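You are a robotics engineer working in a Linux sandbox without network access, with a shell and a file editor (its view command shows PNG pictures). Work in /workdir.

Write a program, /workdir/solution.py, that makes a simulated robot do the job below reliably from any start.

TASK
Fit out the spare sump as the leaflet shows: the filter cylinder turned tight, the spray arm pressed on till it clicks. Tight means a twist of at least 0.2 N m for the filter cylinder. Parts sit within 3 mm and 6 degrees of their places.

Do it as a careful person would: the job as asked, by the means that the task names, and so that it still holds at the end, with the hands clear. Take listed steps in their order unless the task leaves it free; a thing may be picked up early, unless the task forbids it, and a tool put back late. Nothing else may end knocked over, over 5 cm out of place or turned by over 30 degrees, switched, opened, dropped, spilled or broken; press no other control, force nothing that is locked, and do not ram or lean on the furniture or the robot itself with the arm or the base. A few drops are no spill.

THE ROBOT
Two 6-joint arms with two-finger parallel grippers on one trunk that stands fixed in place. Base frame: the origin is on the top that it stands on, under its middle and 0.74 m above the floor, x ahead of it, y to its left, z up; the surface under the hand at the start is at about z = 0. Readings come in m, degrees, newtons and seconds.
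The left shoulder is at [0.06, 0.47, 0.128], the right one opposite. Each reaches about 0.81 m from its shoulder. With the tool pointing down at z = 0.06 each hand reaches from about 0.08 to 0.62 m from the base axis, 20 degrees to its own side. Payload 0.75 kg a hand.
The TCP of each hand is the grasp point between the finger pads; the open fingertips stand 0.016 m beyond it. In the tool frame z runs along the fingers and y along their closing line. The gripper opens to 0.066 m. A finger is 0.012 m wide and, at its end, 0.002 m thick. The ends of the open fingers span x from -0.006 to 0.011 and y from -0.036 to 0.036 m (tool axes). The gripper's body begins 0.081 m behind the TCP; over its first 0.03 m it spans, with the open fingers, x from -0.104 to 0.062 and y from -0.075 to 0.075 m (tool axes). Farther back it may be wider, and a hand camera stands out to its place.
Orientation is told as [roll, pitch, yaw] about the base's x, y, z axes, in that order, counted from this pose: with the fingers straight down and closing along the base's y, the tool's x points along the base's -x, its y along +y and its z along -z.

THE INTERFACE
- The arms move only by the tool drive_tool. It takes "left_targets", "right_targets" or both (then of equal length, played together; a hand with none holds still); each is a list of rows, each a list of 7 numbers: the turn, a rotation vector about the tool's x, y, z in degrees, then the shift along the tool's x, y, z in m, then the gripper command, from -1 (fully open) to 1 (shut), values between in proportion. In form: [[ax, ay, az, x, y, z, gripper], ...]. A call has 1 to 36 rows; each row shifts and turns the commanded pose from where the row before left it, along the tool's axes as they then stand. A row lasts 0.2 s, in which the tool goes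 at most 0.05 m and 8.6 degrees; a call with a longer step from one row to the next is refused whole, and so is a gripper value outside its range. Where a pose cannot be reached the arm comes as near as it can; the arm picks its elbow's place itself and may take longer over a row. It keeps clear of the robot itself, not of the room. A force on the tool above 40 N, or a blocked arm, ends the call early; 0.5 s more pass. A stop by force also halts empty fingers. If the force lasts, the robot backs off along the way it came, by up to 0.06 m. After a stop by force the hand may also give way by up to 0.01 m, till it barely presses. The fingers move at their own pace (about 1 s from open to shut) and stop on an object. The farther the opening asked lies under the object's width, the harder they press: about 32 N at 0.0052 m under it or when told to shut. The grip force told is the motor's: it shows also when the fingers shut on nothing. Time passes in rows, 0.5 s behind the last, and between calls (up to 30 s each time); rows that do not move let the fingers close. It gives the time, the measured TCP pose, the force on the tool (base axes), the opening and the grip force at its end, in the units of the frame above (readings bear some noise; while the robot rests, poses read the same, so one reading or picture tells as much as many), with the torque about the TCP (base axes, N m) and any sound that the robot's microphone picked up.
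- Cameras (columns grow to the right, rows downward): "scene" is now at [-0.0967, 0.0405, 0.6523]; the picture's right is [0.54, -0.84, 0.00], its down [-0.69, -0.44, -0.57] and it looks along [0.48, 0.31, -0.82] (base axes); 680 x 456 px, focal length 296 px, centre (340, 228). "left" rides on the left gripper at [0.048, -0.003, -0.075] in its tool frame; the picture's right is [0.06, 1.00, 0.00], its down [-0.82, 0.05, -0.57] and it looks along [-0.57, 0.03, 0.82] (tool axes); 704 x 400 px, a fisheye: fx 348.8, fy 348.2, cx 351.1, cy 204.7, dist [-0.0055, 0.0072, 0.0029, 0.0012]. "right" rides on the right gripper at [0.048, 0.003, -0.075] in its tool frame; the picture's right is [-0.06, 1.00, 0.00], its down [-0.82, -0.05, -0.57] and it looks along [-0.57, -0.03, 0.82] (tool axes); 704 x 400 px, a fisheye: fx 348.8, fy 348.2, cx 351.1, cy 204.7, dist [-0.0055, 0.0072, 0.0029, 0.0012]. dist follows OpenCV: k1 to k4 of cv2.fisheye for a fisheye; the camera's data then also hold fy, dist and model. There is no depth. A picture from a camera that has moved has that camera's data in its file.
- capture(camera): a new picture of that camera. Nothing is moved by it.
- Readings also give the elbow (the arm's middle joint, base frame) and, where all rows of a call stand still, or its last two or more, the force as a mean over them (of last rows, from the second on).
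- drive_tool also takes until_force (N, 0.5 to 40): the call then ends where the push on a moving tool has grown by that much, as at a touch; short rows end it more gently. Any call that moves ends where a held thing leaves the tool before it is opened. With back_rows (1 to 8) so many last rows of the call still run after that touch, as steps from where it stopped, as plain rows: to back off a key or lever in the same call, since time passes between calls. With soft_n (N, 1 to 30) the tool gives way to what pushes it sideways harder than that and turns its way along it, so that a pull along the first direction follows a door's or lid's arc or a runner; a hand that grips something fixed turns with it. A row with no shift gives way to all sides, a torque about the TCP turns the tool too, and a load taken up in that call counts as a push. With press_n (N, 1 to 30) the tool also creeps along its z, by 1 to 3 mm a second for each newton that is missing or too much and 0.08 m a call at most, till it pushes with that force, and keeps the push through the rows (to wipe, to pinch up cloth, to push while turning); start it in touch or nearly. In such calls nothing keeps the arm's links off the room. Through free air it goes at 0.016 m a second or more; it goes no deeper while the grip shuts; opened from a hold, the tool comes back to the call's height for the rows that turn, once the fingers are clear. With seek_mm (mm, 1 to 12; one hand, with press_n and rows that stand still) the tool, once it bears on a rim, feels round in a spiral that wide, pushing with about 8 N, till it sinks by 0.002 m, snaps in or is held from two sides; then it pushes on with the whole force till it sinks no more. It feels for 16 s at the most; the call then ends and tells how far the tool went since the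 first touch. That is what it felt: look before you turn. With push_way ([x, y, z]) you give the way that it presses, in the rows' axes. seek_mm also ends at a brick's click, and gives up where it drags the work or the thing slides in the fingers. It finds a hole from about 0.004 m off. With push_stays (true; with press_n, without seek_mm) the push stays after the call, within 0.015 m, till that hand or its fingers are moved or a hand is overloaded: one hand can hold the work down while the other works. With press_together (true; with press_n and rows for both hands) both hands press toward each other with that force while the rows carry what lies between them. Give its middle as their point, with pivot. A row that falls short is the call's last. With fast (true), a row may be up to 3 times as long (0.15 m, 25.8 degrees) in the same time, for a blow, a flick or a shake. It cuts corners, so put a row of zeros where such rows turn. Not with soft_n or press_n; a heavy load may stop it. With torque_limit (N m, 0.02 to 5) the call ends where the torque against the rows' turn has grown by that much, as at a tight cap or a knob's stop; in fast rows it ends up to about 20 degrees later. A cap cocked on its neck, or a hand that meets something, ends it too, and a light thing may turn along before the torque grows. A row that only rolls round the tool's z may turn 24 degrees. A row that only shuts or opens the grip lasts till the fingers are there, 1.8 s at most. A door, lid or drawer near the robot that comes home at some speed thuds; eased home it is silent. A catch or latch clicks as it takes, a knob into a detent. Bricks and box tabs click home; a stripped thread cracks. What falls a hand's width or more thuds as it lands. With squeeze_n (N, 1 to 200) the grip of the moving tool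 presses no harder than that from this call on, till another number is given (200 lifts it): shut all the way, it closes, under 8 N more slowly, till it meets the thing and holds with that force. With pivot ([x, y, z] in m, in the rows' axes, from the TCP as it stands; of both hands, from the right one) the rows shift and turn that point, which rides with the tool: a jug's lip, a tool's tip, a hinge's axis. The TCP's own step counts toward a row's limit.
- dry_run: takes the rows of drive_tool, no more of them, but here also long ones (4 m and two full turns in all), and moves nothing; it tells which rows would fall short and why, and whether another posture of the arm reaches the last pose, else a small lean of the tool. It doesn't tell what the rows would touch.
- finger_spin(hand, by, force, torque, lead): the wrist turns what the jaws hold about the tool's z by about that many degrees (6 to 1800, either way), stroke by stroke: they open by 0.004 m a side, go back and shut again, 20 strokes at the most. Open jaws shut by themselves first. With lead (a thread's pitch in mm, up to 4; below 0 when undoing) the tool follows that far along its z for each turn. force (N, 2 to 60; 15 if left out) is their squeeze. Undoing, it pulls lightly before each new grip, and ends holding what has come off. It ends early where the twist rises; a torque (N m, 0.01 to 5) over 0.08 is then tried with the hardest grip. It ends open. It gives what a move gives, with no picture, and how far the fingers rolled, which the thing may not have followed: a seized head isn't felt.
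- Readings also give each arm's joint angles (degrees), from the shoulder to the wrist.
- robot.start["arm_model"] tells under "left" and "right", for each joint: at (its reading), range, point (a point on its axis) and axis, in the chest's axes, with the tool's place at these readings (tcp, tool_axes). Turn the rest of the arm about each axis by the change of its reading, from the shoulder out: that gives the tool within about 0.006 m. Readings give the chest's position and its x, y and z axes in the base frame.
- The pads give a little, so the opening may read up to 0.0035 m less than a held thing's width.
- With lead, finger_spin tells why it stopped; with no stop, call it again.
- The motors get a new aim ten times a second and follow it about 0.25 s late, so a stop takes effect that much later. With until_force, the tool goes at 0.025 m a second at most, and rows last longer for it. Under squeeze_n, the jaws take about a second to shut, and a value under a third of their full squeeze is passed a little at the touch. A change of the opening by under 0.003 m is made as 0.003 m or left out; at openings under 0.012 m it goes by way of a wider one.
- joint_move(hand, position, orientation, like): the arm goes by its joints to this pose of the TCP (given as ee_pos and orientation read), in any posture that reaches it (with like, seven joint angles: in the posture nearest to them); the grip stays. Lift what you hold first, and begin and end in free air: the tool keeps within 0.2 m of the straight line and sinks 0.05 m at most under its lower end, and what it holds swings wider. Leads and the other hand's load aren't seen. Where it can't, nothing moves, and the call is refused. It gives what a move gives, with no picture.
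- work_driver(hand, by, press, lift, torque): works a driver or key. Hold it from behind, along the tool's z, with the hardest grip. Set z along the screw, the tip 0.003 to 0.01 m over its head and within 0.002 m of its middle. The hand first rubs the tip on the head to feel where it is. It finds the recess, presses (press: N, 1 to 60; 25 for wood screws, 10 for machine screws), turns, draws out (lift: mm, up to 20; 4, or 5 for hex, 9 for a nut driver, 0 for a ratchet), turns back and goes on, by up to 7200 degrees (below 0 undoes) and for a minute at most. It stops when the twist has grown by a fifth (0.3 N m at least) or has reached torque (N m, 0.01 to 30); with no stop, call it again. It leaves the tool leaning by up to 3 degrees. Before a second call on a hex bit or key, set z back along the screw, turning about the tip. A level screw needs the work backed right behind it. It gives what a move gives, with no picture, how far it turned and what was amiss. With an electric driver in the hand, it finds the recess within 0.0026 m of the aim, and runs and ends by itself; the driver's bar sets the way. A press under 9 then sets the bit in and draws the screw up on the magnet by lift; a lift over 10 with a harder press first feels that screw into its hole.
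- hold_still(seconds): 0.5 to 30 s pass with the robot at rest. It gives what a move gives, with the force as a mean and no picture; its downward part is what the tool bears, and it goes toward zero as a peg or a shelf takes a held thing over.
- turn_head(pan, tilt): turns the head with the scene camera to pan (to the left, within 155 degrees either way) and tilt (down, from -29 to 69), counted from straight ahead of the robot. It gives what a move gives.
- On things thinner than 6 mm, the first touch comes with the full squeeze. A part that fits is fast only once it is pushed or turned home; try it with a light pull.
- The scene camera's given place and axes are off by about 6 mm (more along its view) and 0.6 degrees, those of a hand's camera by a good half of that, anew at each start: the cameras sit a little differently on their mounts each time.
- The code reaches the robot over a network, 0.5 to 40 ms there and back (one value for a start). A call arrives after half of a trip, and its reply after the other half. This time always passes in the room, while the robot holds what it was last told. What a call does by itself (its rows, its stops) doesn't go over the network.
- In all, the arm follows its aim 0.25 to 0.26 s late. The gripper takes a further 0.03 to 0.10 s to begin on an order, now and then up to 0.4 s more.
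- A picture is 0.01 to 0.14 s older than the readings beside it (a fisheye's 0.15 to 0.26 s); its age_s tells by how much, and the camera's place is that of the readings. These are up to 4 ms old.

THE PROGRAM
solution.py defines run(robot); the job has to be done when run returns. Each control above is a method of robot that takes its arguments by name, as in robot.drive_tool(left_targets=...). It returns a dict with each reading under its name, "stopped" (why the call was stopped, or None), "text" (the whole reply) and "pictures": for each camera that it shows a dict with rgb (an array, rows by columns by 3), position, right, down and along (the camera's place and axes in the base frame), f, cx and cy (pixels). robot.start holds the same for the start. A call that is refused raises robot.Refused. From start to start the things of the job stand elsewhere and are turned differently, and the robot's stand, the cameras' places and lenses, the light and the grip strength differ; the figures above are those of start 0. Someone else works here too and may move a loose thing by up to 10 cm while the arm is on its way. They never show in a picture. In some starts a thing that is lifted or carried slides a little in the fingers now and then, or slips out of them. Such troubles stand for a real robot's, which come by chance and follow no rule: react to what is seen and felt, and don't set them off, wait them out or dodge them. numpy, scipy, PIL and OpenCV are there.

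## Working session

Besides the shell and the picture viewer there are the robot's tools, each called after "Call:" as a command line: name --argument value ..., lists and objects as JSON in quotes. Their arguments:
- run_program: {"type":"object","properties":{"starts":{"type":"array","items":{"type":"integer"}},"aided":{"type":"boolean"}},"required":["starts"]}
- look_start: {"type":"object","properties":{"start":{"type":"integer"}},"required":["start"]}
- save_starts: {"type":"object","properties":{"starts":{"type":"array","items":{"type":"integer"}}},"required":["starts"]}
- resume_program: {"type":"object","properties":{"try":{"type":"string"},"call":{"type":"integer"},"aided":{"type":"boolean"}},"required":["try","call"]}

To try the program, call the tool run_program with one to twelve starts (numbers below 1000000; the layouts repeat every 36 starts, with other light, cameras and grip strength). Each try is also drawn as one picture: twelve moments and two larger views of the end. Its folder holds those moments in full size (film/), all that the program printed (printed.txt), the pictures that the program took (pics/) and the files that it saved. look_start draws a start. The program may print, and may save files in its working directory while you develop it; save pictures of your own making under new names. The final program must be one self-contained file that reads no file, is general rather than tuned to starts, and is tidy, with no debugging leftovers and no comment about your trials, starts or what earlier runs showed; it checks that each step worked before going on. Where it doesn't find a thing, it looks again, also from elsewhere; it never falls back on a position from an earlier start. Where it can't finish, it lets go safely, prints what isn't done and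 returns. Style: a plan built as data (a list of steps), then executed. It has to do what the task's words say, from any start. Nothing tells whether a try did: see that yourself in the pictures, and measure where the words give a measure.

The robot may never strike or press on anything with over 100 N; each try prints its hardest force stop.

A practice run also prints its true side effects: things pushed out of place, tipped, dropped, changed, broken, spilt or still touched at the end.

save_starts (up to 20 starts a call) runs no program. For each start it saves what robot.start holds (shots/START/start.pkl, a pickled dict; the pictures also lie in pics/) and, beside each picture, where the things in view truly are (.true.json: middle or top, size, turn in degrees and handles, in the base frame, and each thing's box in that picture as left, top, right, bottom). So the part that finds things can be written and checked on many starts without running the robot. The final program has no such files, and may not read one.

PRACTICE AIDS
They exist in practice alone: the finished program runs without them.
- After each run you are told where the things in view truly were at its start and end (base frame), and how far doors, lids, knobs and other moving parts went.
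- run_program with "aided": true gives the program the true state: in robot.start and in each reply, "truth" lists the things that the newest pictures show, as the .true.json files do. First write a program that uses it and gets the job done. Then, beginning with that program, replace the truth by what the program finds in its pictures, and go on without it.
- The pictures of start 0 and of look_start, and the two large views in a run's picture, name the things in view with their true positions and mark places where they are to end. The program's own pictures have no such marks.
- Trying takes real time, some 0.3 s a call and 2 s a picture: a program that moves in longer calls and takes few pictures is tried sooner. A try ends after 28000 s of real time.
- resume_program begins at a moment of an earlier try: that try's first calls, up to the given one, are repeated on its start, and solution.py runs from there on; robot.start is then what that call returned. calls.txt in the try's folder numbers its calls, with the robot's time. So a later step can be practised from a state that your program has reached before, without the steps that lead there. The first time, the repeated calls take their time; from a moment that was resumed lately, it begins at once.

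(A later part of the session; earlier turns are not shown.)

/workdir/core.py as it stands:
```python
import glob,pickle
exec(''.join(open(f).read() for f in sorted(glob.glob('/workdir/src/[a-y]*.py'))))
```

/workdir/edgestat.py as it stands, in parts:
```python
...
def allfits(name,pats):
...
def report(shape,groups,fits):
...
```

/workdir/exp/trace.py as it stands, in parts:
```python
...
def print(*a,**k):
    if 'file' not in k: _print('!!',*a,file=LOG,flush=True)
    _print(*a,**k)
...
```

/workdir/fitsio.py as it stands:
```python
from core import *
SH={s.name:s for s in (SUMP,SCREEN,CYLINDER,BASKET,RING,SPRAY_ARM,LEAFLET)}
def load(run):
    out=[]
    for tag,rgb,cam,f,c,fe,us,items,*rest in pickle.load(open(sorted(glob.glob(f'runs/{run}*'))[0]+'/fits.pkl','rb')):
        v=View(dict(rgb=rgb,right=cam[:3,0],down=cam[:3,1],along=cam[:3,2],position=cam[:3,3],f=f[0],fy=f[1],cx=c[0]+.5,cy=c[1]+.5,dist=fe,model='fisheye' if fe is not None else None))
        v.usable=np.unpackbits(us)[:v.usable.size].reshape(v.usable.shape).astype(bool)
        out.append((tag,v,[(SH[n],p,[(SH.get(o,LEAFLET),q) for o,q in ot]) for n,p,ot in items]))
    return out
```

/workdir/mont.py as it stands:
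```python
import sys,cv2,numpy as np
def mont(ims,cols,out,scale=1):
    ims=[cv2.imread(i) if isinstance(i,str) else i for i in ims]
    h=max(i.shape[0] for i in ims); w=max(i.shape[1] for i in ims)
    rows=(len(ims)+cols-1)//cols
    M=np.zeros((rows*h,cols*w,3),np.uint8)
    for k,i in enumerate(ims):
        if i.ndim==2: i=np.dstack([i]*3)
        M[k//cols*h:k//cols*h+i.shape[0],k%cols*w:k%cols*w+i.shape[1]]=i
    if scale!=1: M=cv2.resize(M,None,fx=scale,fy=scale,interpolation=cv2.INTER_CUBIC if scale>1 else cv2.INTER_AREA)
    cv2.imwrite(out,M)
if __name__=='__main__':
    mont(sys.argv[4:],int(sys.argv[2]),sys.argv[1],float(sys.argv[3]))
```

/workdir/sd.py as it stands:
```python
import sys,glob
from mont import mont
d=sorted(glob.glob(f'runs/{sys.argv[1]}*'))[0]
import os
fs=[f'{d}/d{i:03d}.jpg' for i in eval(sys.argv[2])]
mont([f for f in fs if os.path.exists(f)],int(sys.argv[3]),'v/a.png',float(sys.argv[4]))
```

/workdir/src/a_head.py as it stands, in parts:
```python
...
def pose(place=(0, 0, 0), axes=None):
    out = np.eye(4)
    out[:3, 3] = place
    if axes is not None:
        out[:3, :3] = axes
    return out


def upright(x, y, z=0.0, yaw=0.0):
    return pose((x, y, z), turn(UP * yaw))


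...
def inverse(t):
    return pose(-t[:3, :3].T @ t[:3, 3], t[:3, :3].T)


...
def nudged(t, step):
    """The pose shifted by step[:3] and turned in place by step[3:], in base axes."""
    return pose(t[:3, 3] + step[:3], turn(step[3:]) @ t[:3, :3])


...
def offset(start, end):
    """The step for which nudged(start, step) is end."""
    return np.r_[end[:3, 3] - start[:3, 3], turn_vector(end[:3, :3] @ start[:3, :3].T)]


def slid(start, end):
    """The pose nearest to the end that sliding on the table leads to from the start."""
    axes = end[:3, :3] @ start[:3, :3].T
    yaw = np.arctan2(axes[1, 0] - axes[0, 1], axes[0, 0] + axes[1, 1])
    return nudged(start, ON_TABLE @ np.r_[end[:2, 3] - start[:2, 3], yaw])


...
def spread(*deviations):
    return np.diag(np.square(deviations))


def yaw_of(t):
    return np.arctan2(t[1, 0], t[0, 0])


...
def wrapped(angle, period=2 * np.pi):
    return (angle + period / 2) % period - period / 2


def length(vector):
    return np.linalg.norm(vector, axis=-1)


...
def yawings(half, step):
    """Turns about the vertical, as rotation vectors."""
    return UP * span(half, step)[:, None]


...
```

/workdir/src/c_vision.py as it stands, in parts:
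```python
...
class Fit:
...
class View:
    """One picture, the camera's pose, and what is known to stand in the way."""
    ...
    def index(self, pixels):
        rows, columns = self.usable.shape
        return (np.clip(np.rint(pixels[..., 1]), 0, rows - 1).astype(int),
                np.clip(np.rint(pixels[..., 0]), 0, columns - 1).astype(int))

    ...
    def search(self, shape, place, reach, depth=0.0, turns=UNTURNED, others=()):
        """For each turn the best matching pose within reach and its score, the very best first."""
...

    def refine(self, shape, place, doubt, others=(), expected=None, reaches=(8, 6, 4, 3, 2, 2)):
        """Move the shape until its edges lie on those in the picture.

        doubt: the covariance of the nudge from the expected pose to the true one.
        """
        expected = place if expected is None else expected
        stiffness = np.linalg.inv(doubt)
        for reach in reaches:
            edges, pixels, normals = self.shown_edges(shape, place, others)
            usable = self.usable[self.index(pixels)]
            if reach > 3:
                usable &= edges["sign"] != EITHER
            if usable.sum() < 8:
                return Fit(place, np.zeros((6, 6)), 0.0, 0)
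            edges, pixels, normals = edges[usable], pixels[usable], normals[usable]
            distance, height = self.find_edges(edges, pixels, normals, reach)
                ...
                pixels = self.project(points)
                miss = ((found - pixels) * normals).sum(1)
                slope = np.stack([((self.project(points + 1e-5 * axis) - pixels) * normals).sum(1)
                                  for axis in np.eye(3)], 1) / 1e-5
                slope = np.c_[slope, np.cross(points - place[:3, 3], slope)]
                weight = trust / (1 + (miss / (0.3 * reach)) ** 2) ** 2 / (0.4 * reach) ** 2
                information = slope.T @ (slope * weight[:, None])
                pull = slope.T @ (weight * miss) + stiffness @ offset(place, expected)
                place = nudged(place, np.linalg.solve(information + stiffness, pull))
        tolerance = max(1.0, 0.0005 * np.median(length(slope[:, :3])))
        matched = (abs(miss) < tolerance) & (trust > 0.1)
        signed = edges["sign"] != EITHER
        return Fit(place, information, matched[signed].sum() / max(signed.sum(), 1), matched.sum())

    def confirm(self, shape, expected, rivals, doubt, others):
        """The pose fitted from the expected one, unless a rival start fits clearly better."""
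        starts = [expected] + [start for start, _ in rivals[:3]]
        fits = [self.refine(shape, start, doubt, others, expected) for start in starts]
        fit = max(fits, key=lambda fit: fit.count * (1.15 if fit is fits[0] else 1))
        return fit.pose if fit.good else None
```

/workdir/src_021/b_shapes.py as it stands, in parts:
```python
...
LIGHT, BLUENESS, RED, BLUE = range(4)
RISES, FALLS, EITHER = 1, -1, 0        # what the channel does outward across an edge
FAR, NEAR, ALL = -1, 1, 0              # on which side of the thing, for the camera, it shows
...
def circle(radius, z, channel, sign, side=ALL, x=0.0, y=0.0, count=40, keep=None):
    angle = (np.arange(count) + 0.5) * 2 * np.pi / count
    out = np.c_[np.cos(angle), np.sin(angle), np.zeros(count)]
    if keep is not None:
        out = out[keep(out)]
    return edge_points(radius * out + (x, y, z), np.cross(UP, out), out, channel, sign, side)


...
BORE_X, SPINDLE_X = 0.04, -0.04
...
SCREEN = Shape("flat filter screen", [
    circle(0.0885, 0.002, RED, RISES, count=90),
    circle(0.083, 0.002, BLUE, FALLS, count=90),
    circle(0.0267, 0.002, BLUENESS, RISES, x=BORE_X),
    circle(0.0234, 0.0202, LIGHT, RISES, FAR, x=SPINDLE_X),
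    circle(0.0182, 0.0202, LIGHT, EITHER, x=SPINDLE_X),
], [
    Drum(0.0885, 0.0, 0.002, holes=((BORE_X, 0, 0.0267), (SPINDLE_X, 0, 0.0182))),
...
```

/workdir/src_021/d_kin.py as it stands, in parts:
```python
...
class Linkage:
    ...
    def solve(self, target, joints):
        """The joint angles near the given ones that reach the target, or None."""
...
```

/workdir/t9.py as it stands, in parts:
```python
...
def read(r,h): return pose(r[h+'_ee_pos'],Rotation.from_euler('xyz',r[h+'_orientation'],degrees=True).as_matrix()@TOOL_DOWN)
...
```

View /workdir/v/a.png

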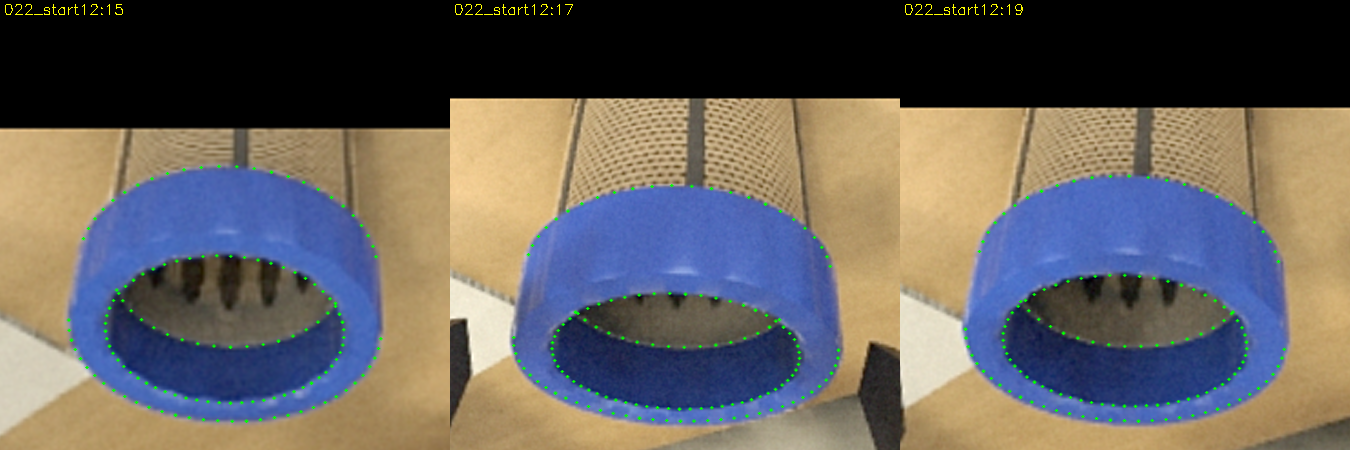

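```bash
cd /workdir && export OMP_NUM_THREADS=1 OPENBLAS_NUM_THREADS=1 && cat > t19.py <<'E'
from fitsio import *
np.set_printoptions(linewidth=200,suppress=True)
U=np.array([1e3,1e3,1e3,57.3,57.3,57.3])
F=load('022_start12')
for i in range(15,23):
    tag,v,items=F[i]; sh,p,ot=items[0]
    for sd,sa in ((.005,3),(.005,.01),(.0013,3)):
        f=v.refine(sh,p,spread(.02,.02,sd,sa*DEG,sa*DEG,.01),ot)
        print(i,tag,sd,sa,round(f.support,2),f.count,(offset(p,f.pose)*U).round(1),end=' | ')
    print()
E
python3 t19.py; grep -A1 -E "d1[5-9] |d2[0-2] " runs/022_start12/log.txt | grep -E "\->" | cut -c1-120; grep "\->" runs/022_start12/log.txt | sed -n 10,12p
```

```text
15 filter cylinder 0.98 0.005 3 0.96 130 [ 0.5 -0.5 -0.2 -0.4 -0.4 -0. ] | 15 filter cylinder 0.98 0.005 0.01 0.97 132 [-0.1  0.1  0.1 -0.  -0.   0. ] | 15 filter cylinder 0.98 0.0013 3 0.96 130 [ 0.5 -0.5 -0.2 -0.4 -0.3 -0. ] | 
16 filter cylinder 0.68 0.005 3 0.88 120 [-1.2  1.1  2.  -0.7 -0.7 -0. ] | 16 filter cylinder 0.68 0.005 0.01 0.81 110 [-2.2  2.   2.4 -0.  -0.  -0. ] | 16 filter cylinder 0.68 0.0013 3 0.88 121 [-1.1  1.   2.  -0.7 -0.8 -0. ] | 
17 filter cylinder 0.32 0.005 3 0.86 117 [-0.6  0.5  1.4 -0.6 -0.6 -0. ] | 17 filter cylinder 0.32 0.005 0.01 0.71 96 [-1.3  1.3  1.7 -0.  -0.   0. ] | 17 filter cylinder 0.32 0.0013 3 0.86 117 [-0.6  0.5  1.3 -0.6 -0.6 -0. ] | 
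18 filter cylinder 0.54 0.005 3 0.95 130 [-0.3  0.4  1.3 -0.5 -0.7 -0. ] | 18 filter cylinder 0.54 0.005 0.01 0.96 131 [-1.2  1.2  1.5 -0.  -0.   0. ] | 18 filter cylinder 0.54 0.0013 3 0.96 131 [-0.2  0.4  1.2 -0.5 -0.7 -0. ] | 
19 filter cylinder 0.17 0.005 3 0.89 121 [-0.5  0.6  1.5 -0.6 -0.7 -0. ] | 19 filter cylinder 0.17 0.005 0.01 0.79 107 [-1.4  1.4  1.8 -0.  -0.  -0. ] | 19 filter cylinder 0.17 0.0013 3 0.9 123 [-0.4  0.5  1.4 -0.7 -0.7 -0. ] | 
20 filter cylinder 0.58 0.005 3 0.95 129 [-0.7  0.5  1.5 -0.5 -0.6 -0. ] | 20 filter cylinder 0.58 0.005 0.01 0.91 123 [-1.5  1.2  1.8 -0.  -0.   0. ] | 20 filter cylinder 0.58 0.0013 3 0.95 129 [-0.5  0.4  1.3 -0.5 -0.6 -0. ] | 
21 filter cylinder 0.49 0.005 3 0.89 122 [-0.4  0.4  1.4 -0.7 -0.6 -0. ] | 21 filter cylinder 0.49 0.005 0.01 0.84 115 [-1.2  1.2  1.6 -0.  -0.  -0. ] | 21 filter cylinder 0.49 0.0013 3 0.89 122 [-0.3  0.3  1.3 -0.7 -0.6 -0. ] | 
22 filter cylinder 0.32 0.005 3 0.84 113 [-0.7  0.7  1.4 -0.5 -0.6 -0. ] | 22 filter cylinder 0.32 0.005 0.01 0.96 129 [-1.2  1.2  1.2 -0.  -0.   0. ] | 22 filter cylinder 0.32 0.0013 3 0.84 113 [-0.6  0.6  1.4 -0.6 -0.6 -0. ] | 
      -> [571.5   8.1  -0.7] z[-0.2  0.2] yaw-1.2 slack [ 0.2 -0.1  0.3 -1.3 -0.5 -0.5]
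      -> [572.4   7.7  -1.3] z[ 0.1 -0.1] yaw-3.2 slack [ 0.1 -0.4  0.6 -1.3 -0.5 -0.5]
      -> [571.6   8.6  -0.6] z[ 0. -0.] yaw5.4 slack [ 0.1 -0.5  0.7 -1.3 -0.5 -0.5]
      -> [571.8   9.   -0.6] z[0.  0.1] yaw-4.9 slack [ 0.1 -0.5  0.8 -1.4 -0.6 -0.5]
      -> [571.7   8.8   0. ] z[-0.  0.] yaw-23.1 slack [ 0.1 -0.6  0.8 -1.4 -0.5 -0.5]
      -> [323.4 235.9   0.6] z[0.2 0.6] yaw-89.6 slack [ 0.2  0.3 -0.2 -1.3 -0.4 -0.4]
      -> [323.7 236.5  -0. ] z[-0.   0.2] yaw-89.5 slack [ 0.2  0.3 -0.1 -1.3 -0.4 -0.4]
      -> [571.5   8.1  -0.7] z[-0.2  0.2] yaw-1.2 slack [ 0.2 -0.1  0.3 -1.3 -0.5 -0.5]
```

```bash
cd /workdir && export OMP_NUM_THREADS=1 OPENBLAS_NUM_THREADS=1 && cat > t20.py <<'E'
from fitsio import *
import os,collections
np.set_printoptions(linewidth=200,suppress=True)
U=np.array([1e3,1e3,1e3,57.3,57.3,57.3])
src=open('src/c_vision.py').read()
a=src.index('    def refine('); b=src.index('    def confirm(')
import textwrap
body=textwrap.dedent(src[a:b])
def variant(sched):
    t=body.replace("stiffness = np.linalg.inv(doubt)\n    for reach in reaches:","full = np.linalg.inv(doubt)\n    for reach in reaches:\n        stiffness = full*("+sched+")")
    t=t.replace("    return Fit(place, information, matched","    place = nudged(expected, np.linalg.solve(information+full,(information+stiffness)@offset(expected,place)))\n    return Fit(place, information, matched")
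    g=dict(globals()); exec(t,g); return g['refine']
V={'old':View.refine,'late9':variant('1 if reach>4 else 1/9'),'all9':variant('1/9'),'all4':variant('1/4')}
res=collections.defaultdict(list)
for d in sorted(glob.glob('runs/022*')):
    raw=pickle.load(open(d+'/fits.pkl','rb')); F=load(d[5:]+'/'if 0 else d[5:])
    for i,(r,(tag,v,items)) in enumerate(zip(raw,F)):
        sh,p,ot=items[0]; e,doubt=r[8]
        if e is None or float(tag.split()[-1])<.15: continue
        st=nudged(p,np.r_[.0007,-.0007,0,0,0,0])
        fs={k:f(v,sh,st,doubt,ot,e) for k,f in V.items()}
        res[sh.name].append([(f.support,length(offset(fs['old'].pose,f.pose)[:3])*1e3) for f in fs.values()])
        if max(x[1] for x in res[sh.name][-1])>1.5 or min(x[0] for x in res[sh.name][-1])<.5: print(d[9:],i,tag,np.round(res[sh.name][-1],2).tolist())
for k,r in res.items():
    r=np.array(r); print(k,len(r),'mean',r[:,:,0].mean(0).round(3),'p5',np.percentile(r[:,:,0],5,axis=0).round(2),'diff',r[:,:,1].mean(0).round(2))
E
sed -i "s#sorted(glob.glob(f'runs/{run}\*'))\[0\]#sorted(glob.glob(f'runs/{run}*'),key=len)[0]#" fitsio.py; timeout 560 python3 t20.py
```

```text
start12 8 sump 0.53 [[0.53, 0.0], [0.78, 2.49], [0.78, 2.5], [0.78, 2.37]]
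start12 10 sump 0.51 [[0.51, 0.0], [0.57, 2.27], [0.66, 2.47], [0.57, 2.28]]
start12 13 sump 0.65 [[0.65, 0.0], [0.66, 0.01], [0.68, 2.28], [0.68, 2.26]]
start12 15 filter cylinder 0.98 [[0.96, 0.0], [0.64, 0.58], [0.0, 3.31], [0.72, 0.67]]
start12 16 filter cylinder 0.68 [[0.27, 0.0], [0.19, 1.74], [0.67, 2.64], [0.59, 0.42]]
start12 17 filter cylinder 0.32 [[0.25, 0.0], [0.22, 0.56], [0.19, 1.14], [0.31, 2.29]]
start12 18 filter cylinder 0.54 [[0.74, 0.0], [0.06, 0.76], [0.63, 1.02], [0.2, 0.35]]
start12 19 filter cylinder 0.17 [[0.15, 0.0], [0.07, 0.31], [0.0, 0.58], [0.4, 0.26]]
start12 20 filter cylinder 0.58 [[0.82, 0.0], [0.57, 1.64], [0.42, 0.58], [0.4, 1.06]]
start12 21 filter cylinder 0.49 [[0.61, 0.0], [0.01, 1.06], [0.48, 2.5], [0.17, 2.08]]
start12 22 filter cylinder 0.32 [[0.13, 0.0], [0.44, 1.39], [0.33, 2.76], [0.36, 2.61]]
start14 23 filter cylinder 0.81 [[0.86, 0.0], [0.37, 0.52], [0.43, 1.36], [0.39, 0.73]]
start16 3 flat filter screen 0.63 [[0.63, 0.0], [0.63, 0.04], [0.94, 3.38], [0.94, 3.38]]
start16 15 sump 0.51 [[0.51, 0.0], [0.49, 0.87], [0.49, 0.88], [0.49, 0.86]]
start16 21 flat filter screen 0.42 [[0.4, 0.0], [0.4, 0.03], [0.43, 0.08], [0.41, 0.02]]
start16 26 filter cylinder 0.98 [[0.98, 0.0], [0.95, 0.41], [0.35, 0.44], [0.9, 0.36]]
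start16 33 filter cylinder 0.98 [[0.98, 0.0], [0.2, 1.64], [0.2, 1.68], [0.98, 0.0]]
start17 25 filter cylinder 0.62 [[0.61, 0.0], [0.47, 0.87], [0.5, 0.8], [0.37, 0.46]]
start26 18 filter cylinder 0.38 [[0.42, 0.0], [0.16, 2.4], [0.25, 1.71], [0.27, 1.07]]
start26 24 filter cylinder 1.00 [[1.0, 0.0], [0.47, 0.59], [0.46, 0.61], [1.0, 0.01]]
start26 40 bearing ring 0.93 [[0.94, 0.0], [1.0, 0.15], [1.0, 1.53], [1.0, 0.03]]
start26 41 bearing ring 0.97 [[0.97, 0.0], [0.99, 1.06], [0.96, 0.12], [0.96, 1.5]]
start26 42 bearing ring 0.49 [[0.51, 0.0], [0.97, 0.26], [0.94, 2.03], [0.74, 0.08]]
start28 19 flat filter screen 0.54 [[0.56, 0.0], [0.54, 1.82], [0.55, 1.83], [0.6, 1.17]]
start28 66 spray arm 0.79 [[0.79, 0.0], [0.83, 1.55], [0.83, 1.51], [0.83, 1.57]]
start30 19 flat filter screen 0.55 [[0.55, 0.0], [0.51, 0.24], [0.46, 0.25], [0.5, 0.25]]
start30 25 filter cylinder 0.92 [[0.91, 0.0], [0.46, 0.75], [0.44, 1.39], [0.68, 0.74]]
start32 25 filter cylinder 0.59 [[0.68, 0.0], [0.43, 0.3], [0.42, 0.3], [0.83, 0.48]]
start33 21 sump 0.47 [[0.42, 0.0], [0.54, 1.24], [0.53, 1.37], [0.53, 1.35]]
start33 27 flat filter screen 0.60 [[0.59, 0.0], [0.59, 0.14], [0.65, 1.76], [0.6, 0.53]]
start33 30 filter cylinder 0.93 [[0.93, 0.0], [0.92, 0.09], [0.2, 0.31], [0.95, 0.09]]
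start35 17 sump 0.45 [[0.45, 0.0], [0.62, 2.29], [0.71, 2.17], [0.71, 2.16]]
start35 21 flat filter screen 0.59 [[0.6, 0.0], [0.59, 2.71], [0.63, 3.51], [0.63, 0.27]]
start35 25 filter cylinder 0.93 [[0.94, 0.0], [0.24, 0.78], [0.05, 0.73], [0.42, 1.15]]
start8 10 sump 0.44 [[0.44, 0.0], [0.47, 0.66], [0.58, 0.54], [0.58, 0.29]]
start8 20 filter cylinder 0.94 [[0.96, 0.0], [0.01, 1.0], [0.34, 0.79], [0.92, 0.27]]
start8 25 filter cylinder 0.94 [[0.94, 0.0], [0.45, 0.98], [0.91, 0.08], [0.89, 0.14]]
sump 259 mean [0.921 0.925 0.925 0.924] p5 [0.65 0.66 0.68 0.7 ] diff [0.   0.09 0.12 0.1 ]
flat filter screen 152 mean [0.841 0.842 0.846 0.845] p5 [0.57 0.58 0.56 0.59] diff [0.   0.12 0.18 0.12]
filter cylinder 105 mean [0.899 0.805 0.81  0.868] p5 [0.61 0.19 0.21 0.37] diff [0.   0.32 0.38 0.22]
strainer basket 103 mean [0.923 0.925 0.925 0.924] p5 [0.83 0.84 0.84 0.84] diff [0.   0.09 0.09 0.06]
bearing ring 83 mean [0.9   0.908 0.906 0.906] p5 [0.78 0.79 0.79 0.79] diff [0.   0.2  0.23 0.18]
spray arm 92 mean [0.847 0.847 0.847 0.848] p5 [0.71 0.72 0.73 0.73] diff [0.   0.06 0.07 0.04]
```

```bash
cd /workdir && export OMP_NUM_THREADS=1 OPENBLAS_NUM_THREADS=1 && python3 - <<'E'
s=open('src/c_vision.py').read()
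s=s.replace('''        stiffness = np.linalg.inv(doubt)
        for reach in reaches:''','''        stiffness = np.linalg.inv(doubt)
        spin = np.r_[0, 0, 0, place[:3, 2]] * (0 if shape.period else 1000)
        for reach in reaches:''')
s=s.replace('''                place = nudged(place, np.linalg.solve(information + stiffness, pull))
''','''                held_back = information + stiffness + np.outer(spin, spin)
                place = nudged(place, np.linalg.solve(held_back, pull))
''')
open('src/c_vision.py','w').write(s)
t=open('t20.py').read()
t=t.replace('''"stiffness = np.linalg.inv(doubt)\\n    for reach in reaches:","full = np.linalg.inv(doubt)\\n    for reach in reaches:\\n        stiffness = full*("+sched+")")''','''"stiffness = np.linalg.inv(doubt)","full = np.linalg.inv(doubt)").replace("for reach in reaches:","for reach in reaches:\\n        stiffness = full*("+sched+")")''')
t=t.replace("st=nudged(p,np.r_[.0007,-.0007,0,0,0,0])","st=nudged(p,np.r_[.0007,-.0007,0,0,0,0])\n        if not sh.period: st=st@upright(0,0,0,-yaw_of(inverse(e)@st))")
open('t20.py','w').write(t)
E
timeout 560 python3 t20.py
```

```text
start12 8 sump 0.53 [[0.53, 0.0], [0.78, 2.49], [0.78, 2.5], [0.78, 2.37]]
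start12 10 sump 0.51 [[0.51, 0.0], [0.57, 2.27], [0.66, 2.47], [0.57, 2.28]]
start12 13 sump 0.65 [[0.65, 0.0], [0.66, 0.01], [0.68, 2.28], [0.68, 2.26]]
start16 3 flat filter screen 0.63 [[0.63, 0.0], [0.63, 0.04], [0.94, 3.38], [0.94, 3.38]]
start16 15 sump 0.51 [[0.51, 0.0], [0.49, 0.87], [0.49, 0.88], [0.49, 0.86]]
start16 21 flat filter screen 0.42 [[0.4, 0.0], [0.4, 0.03], [0.43, 0.08], [0.41, 0.02]]
start28 19 flat filter screen 0.54 [[0.56, 0.0], [0.54, 1.82], [0.55, 1.83], [0.6, 1.17]]
start28 56 bearing ring 0.77 [[0.73, 0.0], [0.78, 1.13], [0.7, 1.97], [0.7, 0.83]]
start28 66 spray arm 0.79 [[0.79, 0.0], [0.83, 1.55], [0.83, 1.51], [0.83, 1.57]]
start30 19 flat filter screen 0.55 [[0.55, 0.0], [0.51, 0.24], [0.46, 0.25], [0.5, 0.25]]
start33 21 sump 0.47 [[0.42, 0.0], [0.54, 1.24], [0.53, 1.37], [0.53, 1.35]]
start33 27 flat filter screen 0.60 [[0.59, 0.0], [0.59, 0.14], [0.65, 1.76], [0.6, 0.53]]
start35 17 sump 0.45 [[0.45, 0.0], [0.62, 2.29], [0.71, 2.17], [0.71, 2.16]]
start35 21 flat filter screen 0.59 [[0.6, 0.0], [0.59, 2.71], [0.63, 3.51], [0.63, 0.27]]
start8 10 sump 0.44 [[0.44, 0.0], [0.47, 0.66], [0.58, 0.54], [0.58, 0.29]]
sump 259 mean [0.921 0.925 0.925 0.924] p5 [0.65 0.66 0.68 0.7 ] diff [0.   0.09 0.12 0.1 ]
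flat filter screen 152 mean [0.841 0.842 0.846 0.845] p5 [0.57 0.58 0.56 0.59] diff [0.   0.12 0.18 0.12]
filter cylinder 105 mean [0.957 0.955 0.955 0.955] p5 [0.9 0.9 0.9 0.9] diff [0.   0.03 0.03 0.03]
strainer basket 103 mean [0.923 0.925 0.925 0.924] p5 [0.83 0.84 0.84 0.84] diff [0.   0.09 0.09 0.06]
bearing ring 83 mean [0.909 0.907 0.907 0.908] p5 [0.78 0.78 0.78 0.78] diff [0.   0.04 0.05 0.03]
spray arm 92 mean [0.847 0.847 0.847 0.848] p5 [0.71 0.72 0.73 0.73] diff [0.   0.06 0.07 0.04]
```

```bash
cd /workdir && sed -n 16,124p runs/022_start33/log.txt | grep -v "^      ->" | grep -v "arrived\|settle\|route" | cut -c1-175 | awk 'NR<12 || NR>26'; python3 sd.py 022_start33 "[18,19,21,23]" 2 0.9
```

```text
 #14 HOLD flat filter screen left direct=False w0.0456 z0.013 yaw66 tilt-0 cost0.0 at [293.3 181.    0. ] z[0. 0.] yaw96.0
    d3 #18 r screen 0.90 n210 [-2.  -1.2 -1.5  0.9 -2.8 -2.9]  T([0.297, 0.179, 0.011], 92.0, 0)
== #18 33s take flat filter screen
    d4 #21 r screen 0.14 n34 [-1.2 -0.8  0.9  0.3  0.   1.1]  T([0.231, 0.218, 0.011], 86.0, 0)
!! Trouble as I try to lay the flat filter screen into the sump: the flat filter screen isn't where it was.
== #21 34s recover
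   #22 open 0.066 0.0659 F [-0.4  0.5  0.9] [-0.01  0.04  0.06] [291.9 137.3  72.4] z[ 0. -0.] yaw-119.4
== #23 34s fit flat filter screen
 #27 SURVEY [('leaf', 515, -66, 0), ('leaf', 515, 622, 0), ('leaf', 407, -602, 0), ('sump', 313, -68, -89), ('scre', 225, 213, 84), ('arm', 352, -224, -1), ('cyli', 112, -183,
 #27 HOLD flat filter screen left direct=False w0.0456 z0.013 yaw-96 tilt-0 cost0.0 at [225.4 213.4   0. ] z[0. 0.] yaw84.0
    d5 #30 r screen 0.89 n147 [ 0.4  0.6  0.2  0.1  0.  -0.6]  T([0.231, 0.218, 0.011], 86.0, 0)
 #65 HOLD flat filter screen right direct=True w0.0456 z0.013 yaw-42 tilt-6 cost0.3 at [138.9 124.3   0. ] z[0. 0.] yaw93.1
    d12 #68 r screen 0.73 n110 [ 1.8  0.1 -0.1  0.   0.  -3.7]  T([0.145, 0.123, 0.011], 92.0, 0)
 #68 HOLD flat filter screen right direct=True w0.0456 z0.013 yaw-159 tilt-12 cost0.5 at [138.5 124.5   0. ] z[0. 0.] yaw125.9
    d13 #72 r screen 0.85 n192 [-1.8 -0.2 -0.8 -0.1  0.3 -5.1]  T([0.145, 0.123, 0.011], 92.0, 0)
!! Trouble as I try to lay the flat filter screen into the sump: the flat filter screen is never where it is expected.
== #72 68s recover
   #73 open 0.066 0.0659 F [0.6 4.4 0.4] [-0.04  0.03 -0.05] [138.5  83.1 114.3] z[11.3  3.8] yaw20.8
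== #74 68s fit flat filter screen
 #74 HOLD flat filter screen right direct=True w0.0456 z0.013 yaw-42 tilt-6 cost0.3 at [139.1 124.4   0. ] z[0. 0.] yaw92.8
    d14 #78 r screen 0.73 n108 [ 2.   0.1  0.  -0.   0.  -4.1]  T([0.145, 0.123, 0.011], 92.0, 0)
== #78 72s take flat filter screen
    d15 #81 r screen 0.73 n107 [-0.1 -0.1  0.1 -0.1  0.   0.2]  T([0.145, 0.123, 0.011], 92.0, 0)
    d16 #84 r screen 0.71 n92 [ 0.3 -0.1  0.3 -0.   0.   0.1]  T([0.145, 0.123, 0.011], 92.0, 0)
   #92 open 0.0 0.0454 F [ 1.  -2.6  4.6] [-0.15  0.33  0.17] [138.5  80.8  18.8] z[-3.9  4.3] yaw130.2
    d17 #94 r screen 0.73 n76 [ 0.7  0.7  0.2 -0.1 -0.  -1.6]  T([0.142, 0.121, 0.011], 91.0, 0)
== #95 73s set_in
    d18 #99 r screen 0.80 n104 [ 0.2  2.3  0.8 -0.1 -2.2  3. ]  T([0.32, -0.065, 0.182], -83.0, 0)
    load slide [-1.3 -1.8 -0.9  1.7  1.6 -2.9] gap 0.0454
    d19 #99 sump 0.69 n24 [ 0.1  0.5 -0.6  0.  -0.4  0.2] 
    d20 #102 r screen 0.78 n102 [ 0.5  0.1 -0.2  0.1  0.4  1. ]  T([0.322, -0.063, 0.163], -85.0, 2)
    load slide [ 0.3 -0.4  0.2 -0.2 -0.3 -1.1] gap 0.0454
    d21 #102 sump 0.47 n19 [ 1.   1.2  0.1  0.1 -0.2  0.3] 
   #117 lower 167>106 False 116:1 110:1 106:1 106:-1 106:-1 F [-0.6 -7.1 -0.7] off [ 1.4 -0.7] foot 88.1  T([0.322, -0.065, 0.097], -86.0, 2)
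    d22 #119 r screen 0.72 n57 [ 0.3  0.1 -0.2  0.1  0.3  0.6]  T([0.322, -0.065, 0.097], -86.0, 2)
    load slide [ 0.1 -0.3  0.2 -0.1 -0.3 -0.6] gap 0.0454
    d23 #119 sump 0.81 n47 [ 1.2 -0.3  0.5  0.3  0.4 -0. ] 
   #124 lower 102>93 True 102:2 99:2 97:2 97:7 F [ 0.8 -3.1  7.3] off [-0.4  0.1] foot 79.2  T([0.322, -0.064, 0.089], -86.0, 2)
    d24 #127 r screen 0.69 n40 [ 0.8 -1.   1.1 -0.6 -0.5  0.1]  T([0.322, -0.065, 0.093], -87.0, 2)
    load slide [ 1.3  0.2 -1.  -0.1  0.8 -0.1] gap 0.0451
    d25 #127 sump 0.87 n60 [ 0.8 -0.5  0.8  0.2  0.3  0.1] 
   #139 lower 102>92 True 96:3 95:2 93:3 93:5 92:7 F [ 2.3 -4.   7.2] off [0.2 0. ] foot 75.2  T([0.321, -0.064, 0.084], -87.0, 1)
   #141 open 0.05740000000000001 0.0569 F [ 0.6 -0.9 -0.7] [-0.03  0.    0.03] [298.1 -11.6  92.1] z[ 1.4 -3. ] yaw-44.3
    d26 #144 sump 1.00 n89 [ 1.   0.1  0.3  0.  -0.   0. ] 
    d27 #144 r screen 0.60 n76 [ 0.1  0.7 -0.1  0.8  0.   0.5]  T([0.321, -0.065, 0.083], -88.0, 0)
  INSPECT flat filter screen [-0.7  0.1 71.9] z[0.8 0. ] yaw1.1
```

View /workdir/v/a.png

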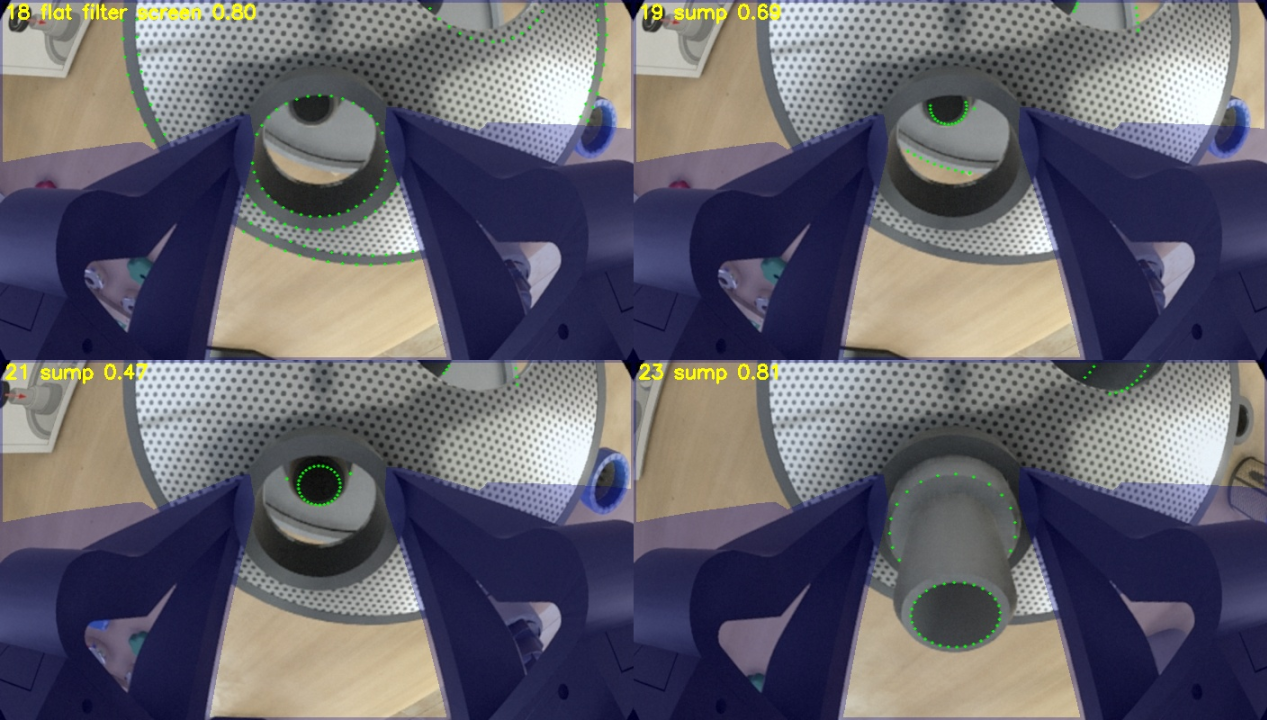

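```bash
cd /workdir && grep -A1 -E "^    d(5|6|7|8|12|13|14|15|16|17) " runs/022_start33/log.txt | grep "\->" | cut -c1-80; python3 sd.py 022_start33 "[12,13,14,16]" 2 0.9
```

```text
      -> [225.9 213.7   0.1] z[ 0.  -0.1] yaw83.4 slack [-0.4 -0.2 -0.1  2.8  1.
      -> [226.2 214.3   0.3] z[ 0. -0.] yaw83.3 slack [-0.3 -0.2 -0.1  2.8  1.1 
      -> [226.3 214.5   0.4] z[-0.1  0. ] yaw83.6 slack [-0.3 -0.2 -0.1  2.8  1.
      -> [225.4 214.9   0.5] z[-0.1  0.1] yaw83.2 slack [-0.4 -0.2 -0.1  2.9  1.
      -> [138.5 124.5  -0.1] z[-0.   0.1] yaw125.9 slack [-0.3 -0.2  0.   2.3  0
      -> [139.1 124.4  -0.6] z[0.3 0.1] yaw92.8 slack [-0.3 -0.3  0.1  2.3  0.7 
      -> [138.8 124.5   0. ] z[0. 0.] yaw84.8 slack [-0.3 -0.3  0.1  2.3  0.7  0
      -> [138.7 124.5   0.1] z[0. 0.] yaw85.1 slack [-0.3 -0.3  0.1  2.2  0.6  0
      -> [139.1 124.5   0.3] z[0. 0.] yaw85.2 slack [-0.3 -0.2  0.   2.2  0.7  0
      -> [136.6 122.2   0.5] z[-0.   0.1] yaw83.6 slack [-0.3 -0.2  0.   2.3  0.
```

View /workdir/v/a.png

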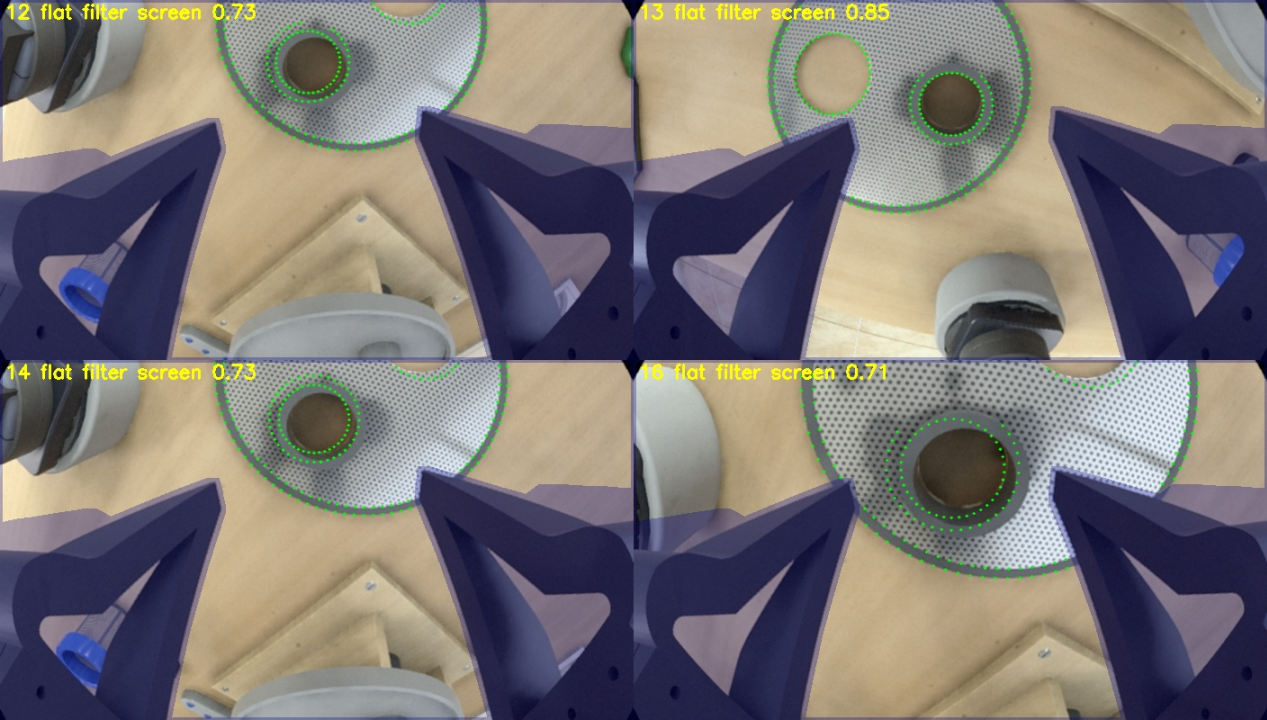

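```bash
cd /workdir && export OMP_NUM_THREADS=1 OPENBLAS_NUM_THREADS=1 && cat > t21.py <<'E'
from edgestat import *
fits=[f for f in allfits('flat filter screen',['020','021','022']) if not f[0].startswith('022_start33')]
c=lambda r,z,side,x=SPINDLE_X,n=40: circle(r,z,0,0,side,x=x,count=n)
G={'rimout':c(.0885,.002,ALL,0,90),'rimin':c(.083,.002,ALL,0,90),'bore':c(.0267,.002,ALL,BORE_X),
'colOutFar':c(.0234,.0202,FAR),'colOutNear':c(.0234,.0202,NEAR),'colFootNear':c(.0234,.002,NEAR),
'inTopFar':c(.0182,.0202,FAR),'inTopNear':c(.0182,.0202,NEAR),'inBotFar':c(.0183,.0,FAR)}
report(SCREEN,G,fits)
E
timeout 500 python3 t21.py
```

```text
rimout        table   v134 n 46 | L  15.4(lo13.4)@-0.01±0.09 | Bn -13.0(lo11.8)@-0.04±0.10 | R  21.6(lo19.0)@ 0.00±0.07 | B   8.6(lo 7.1)@-0.00±0.07 
rimout        held    v 56 n 33 | L  18.8(lo16.2)@-0.02±0.14 | Bn -13.5(lo 8.3)@-0.00±0.20 | R  25.4(lo21.8)@-0.03±0.15 | B  12.0(lo 9.9)@-0.03±0.11 
rimout        seated  v 30 n 45 | L  16.2(lo10.7)@ 0.14±0.23 | Bn  -1.1(lo 0.3)@-0.38±0.44 | R  17.8(lo10.8)@ 0.15±0.23 | B  12.4(lo 8.9)@ 0.20±0.27 
rimin         table   v134 n 49 | L -20.5(lo15.9)@ 0.02±0.11 | Bn   1.1(lo 0.2)@ 0.30±0.37 | R -21.5(lo16.7)@ 0.03±0.11 | B -19.8(lo15.1)@ 0.00±0.11 
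rimin         held    v 56 n 35 | L -25.4(lo20.6)@-0.06±0.13 | Bn   1.4(lo 0.4)@ 0.30±0.33 | R -25.7(lo20.9)@-0.06±0.13 | B -24.3(lo19.4)@-0.06±0.13 
rimin         seated  v 30 n 48 | L -19.2(lo13.2)@-0.26±0.29 | Bn   0.8(lo 0.1)@-0.28±0.46 | R -18.9(lo13.6)@-0.28±0.30 | B -18.5(lo12.1)@-0.31±0.36 
bore          table   v110 n 24 | L  14.0(lo 4.9)@ 0.12±0.30 | Bn  10.3(lo 8.6)@ 0.07±0.24 | R   8.7(lo 0.9)@ 0.17±0.33 | B  18.9(lo 9.0)@ 0.12±0.28 
bore          held    v 36 n 22 | L   7.5(lo 2.4)@ 0.10±0.43 | Bn  -1.7(lo 0.4)@ 0.65±0.40 | R   7.5(lo 1.8)@ 0.12±0.46 | B   7.1(lo 3.0)@ 0.10±0.42 
bore          seated  v 27 n 25 | L  14.2(lo 3.1)@-0.15±0.46 | Bn  -0.5(lo-4.7)@-0.43±0.63 | R  14.7(lo 1.8)@-0.03±0.42 | B  13.8(lo 2.7)@ 0.05±0.41 
colOutFar     table   v134 n 26 | L   8.9(lo 2.8)@ 0.07±0.30 | Bn  -1.0(lo-0.4)@ 0.08±0.41 | R   9.4(lo 2.9)@ 0.07±0.29 | B   7.9(lo 2.6)@ 0.07±0.30 
colOutFar     held    v 51 n 15 | L  16.3(lo10.0)@ 0.01±0.10 | Bn  -1.1(lo-0.5)@-0.29±0.44 | R  16.5(lo10.7)@ 0.00±0.09 | B  15.9(lo 8.8)@-0.00±0.06 
colOutFar     seated  v 30 n 17 | L  12.9(lo 4.5)@-0.03±0.22 | Bn  -0.6(lo-0.6)@ 0.01±0.48 | R  13.3(lo 4.7)@-0.03±0.22 | B  12.6(lo 4.2)@-0.07±0.21 
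colOutNear    table   v109 n 11 | L  -2.4(lo 0.4)@ 0.13±0.40 | Bn  -1.1(lo 0.5)@ 0.11±0.26 | R  -1.9(lo 0.2)@ 0.10±0.45 | B  -3.1(lo 0.6)@ 0.15±0.37 
colOutNear    held    v 50 n 11 | L   1.8(lo 0.2)@ 0.04±0.43 | Bn  -0.9(lo 0.4)@ 0.03±0.27 | R   2.2(lo 0.4)@ 0.01±0.36 | B   1.1(lo 0.1)@-0.07±0.47 
colOutNear    seated  v 23 n 13 | L   1.2(lo 0.2)@-0.11±0.52 | Bn  -0.8(lo 0.5)@ 0.10±0.30 | R   1.4(lo 0.3)@-0.15±0.50 | B  -1.1(lo 0.6)@ 1.68±0.48 
colFootNear   table   v106 n 12 | L   2.0(lo 0.8)@ 0.65±0.43 | Bn  -0.5(lo 0.1)@-1.76±0.55 | R   1.9(lo 0.8)@ 0.67±0.42 | B   2.0(lo 0.8)@ 0.63±0.41 
colFootNear   held    v 50 n 11 | L   1.6(lo 0.9)@ 0.64±0.43 | Bn  -0.4(lo 0.1)@-0.24±0.56 | R   1.7(lo 1.1)@ 0.62±0.40 | B   1.8(lo 0.8)@ 0.66±0.44 
colFootNear   seated  v 23 n 13 | L   2.3(lo 1.7)@ 0.41±0.29 | Bn  -0.3(lo 0.1)@-1.95±0.49 | R   2.3(lo 1.8)@ 0.42±0.30 | B   2.2(lo 1.4)@ 0.46±0.33 
inTopFar      table   v134 n 26 | L  10.6(lo 5.2)@ 0.04±0.24 | Bn   2.6(lo 0.6)@-0.03±0.27 | R   8.9(lo 3.6)@ 0.07±0.25 | B  12.2(lo 6.9)@ 0.05±0.23 
inTopFar      held    v 46 n 22 | L   8.0(lo 3.1)@ 0.07±0.15 | Bn   1.0(lo 0.6)@ 0.14±0.26 | R   7.7(lo 2.7)@ 0.05±0.15 | B   8.2(lo 4.0)@ 0.09±0.17 
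inTopFar      seated  v 23 n 13 | L  -5.5(lo-1.3)@-0.29±0.52 | Bn   1.3(lo 0.7)@ 0.11±0.33 | R  -6.1(lo-0.9)@-0.23±0.55 | B  -4.5(lo-0.7)@-0.59±0.48 
inTopNear     table   v116 n 13 | L   8.8(lo 4.0)@ 0.04±0.22 | Bn   4.4(lo 3.0)@-0.00±0.24 | R   6.5(lo 1.6)@ 0.03±0.23 | B  11.3(lo 6.4)@ 0.03±0.23 
inTopNear     held    v 50 n 13 | L  -5.5(lo 2.0)@-0.04±0.30 | Bn   1.3(lo 0.5)@ 0.10±0.23 | R  -6.2(lo 2.7)@-0.03±0.31 | B  -4.9(lo 1.4)@-0.07±0.32 
inTopNear     seated  v 25 n 14 | L  -8.0(lo 0.4)@-0.73±0.64 | Bn   1.4(lo 0.4)@ 0.13±0.27 | R  -4.2(lo 1.1)@ 0.10±0.46 | B  -8.0(lo 0.3)@-0.84±0.66 
inBotFar      table   v134 n 26 | L  -2.8(lo 1.1)@ 0.77±0.29 | Bn   2.9(lo 2.1)@ 0.87±0.27 | R  -4.1(lo 2.0)@ 0.79±0.26 | B   2.7(lo 1.0)@-0.29±0.24 
inBotFar      held    v 46 n 22 | L -17.0(lo13.4)@-0.02±0.26 | Bn   0.5(lo 0.2)@ 1.07±0.57 | R -17.2(lo12.6)@-0.01±0.27 | B -17.2(lo14.0)@-0.02±0.26 
inBotFar      seated  v 17 n 15 | L  -5.3(lo 0.5)@-0.15±0.41 | Bn   1.5(lo 0.4)@ 0.72±0.37 | R  -6.8(lo 0.5)@-0.22±0.44 | B  -5.2(lo 0.5)@-0.32±0.45 
```

```bash
cd /workdir && export OMP_NUM_THREADS=1 OPENBLAS_NUM_THREADS=1 && python3 - <<'E'
s=open('src/b_shapes.py').read()
s=s.replace('''    circle(0.0182, 0.0202, LIGHT, EITHER, x=SPINDLE_X),
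''','''    circle(0.0182, 0.0202, BLUE, RISES, FAR, x=SPINDLE_X, count=60),
    circle(0.0182, 0.0202, BLUE, EITHER, NEAR, x=SPINDLE_X),
''').replace("circle(0.0234, 0.0202, LIGHT, RISES, FAR, x=SPINDLE_X),","circle(0.0234, 0.0202, LIGHT, RISES, FAR, x=SPINDLE_X, count=60),")
open('src/b_shapes.py','w').write(s)
E
cat > t22.py <<'E'
from edgestat import *
import re
np.set_printoptions(linewidth=200,suppress=True)
out=[]
for d in sorted(glob.glob('runs/02[012]*')):
    raw=pickle.load(open(d+'/fits.pkl','rb')); F=load(d[5:])
    log=open(d+'/log.txt').read()
    for i,(r,(tag,v,items)) in enumerate(zip(raw,F)):
        sh,p,ot=items[0]
        if sh is not SCREEN or p[2,3]>.01 or float(tag.split()[-1])<.45 or v.camera[2,3]<.16: continue
        m=re.search(rf'd{i} #.*T\(\[.*\], (-?[\d.]+),',log)
        if not m: continue
        ty=float(m.group(1)); doubt=r[8][1] if len(r)>8 else spread(.02,.02,.002,.5*DEG,.5*DEG,.3)
        e0=upright(*p[:2,3],0,yaw_of(p)) if len(r)<9 else r[8][0]
        g=nudged(e0,np.r_[.004,-.003,0,0,0,.03])
        st=v.search(sh,g,.035,0,yawings(np.pi,4*DEG),ot)[:5]
        fs=[v.refine(sh,s,doubt,ot,slid(g,s)) for s,_ in st]
        err=[abs(wrapped(np.degrees(yaw_of(f.pose))-ty,360)) for f in fs]
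        right=[f.count for f,x in zip(fs,err) if x<3]; wrong=[f.count for f,x in zip(fs,err) if x>=3]
        # wrong rivals on purpose
        best=fs[int(np.argmin(err))]
        for dy in (-8,8,30):
            f=v.refine(sh,best.pose@upright(0,0,0,dy*DEG),doubt,ot,slid(g,best.pose))
            if abs(wrapped(np.degrees(yaw_of(f.pose))-ty,360))>3: wrong.append(f.count)
        ratio=max(wrong,default=0)/max(right,default=1)
        out.append((ratio,err[0]))
        if ratio>.9 or err[0]>3: print(d[5:],i,'err',np.round(err),'counts',[round(f.count) for f in fs],'wrong',round(max(wrong,default=0)),'scores',np.round([s for _,s in st],2))
out=np.array(out); print(len(out),'ratio pct',np.percentile(out[:,0],[50,90,100]).round(2),'first wrong',(out[:,1]>3).sum())
E
timeout 560 python3 t22.py
```

```text
020_start9 3 err [ 4.  1.  4.  5. 12.] counts [170, 146, 171, 152, 114] wrong 171 scores [0.76 0.71 0.68 0.63 0.63]
022_start16 3 err [ 7.  6.  3.  9. 22.] counts [133, 126, 134, 122, 128] wrong 139 scores [0.6  0.58 0.57 0.56 0.53]
022_start28 3 err [3. 3. 3. 6. 5.] counts [225, 225, 227, 140, 145] wrong 227 scores [0.73 0.71 0.67 0.65 0.62]
022_start32 3 err [4. 4. 4. 3. 3.] counts [167, 166, 168, 127, 126] wrong 168 scores [0.66 0.64 0.61 0.58 0.56]
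51 ratio pct [  0.71   0.8  227.  ] first wrong 4
```

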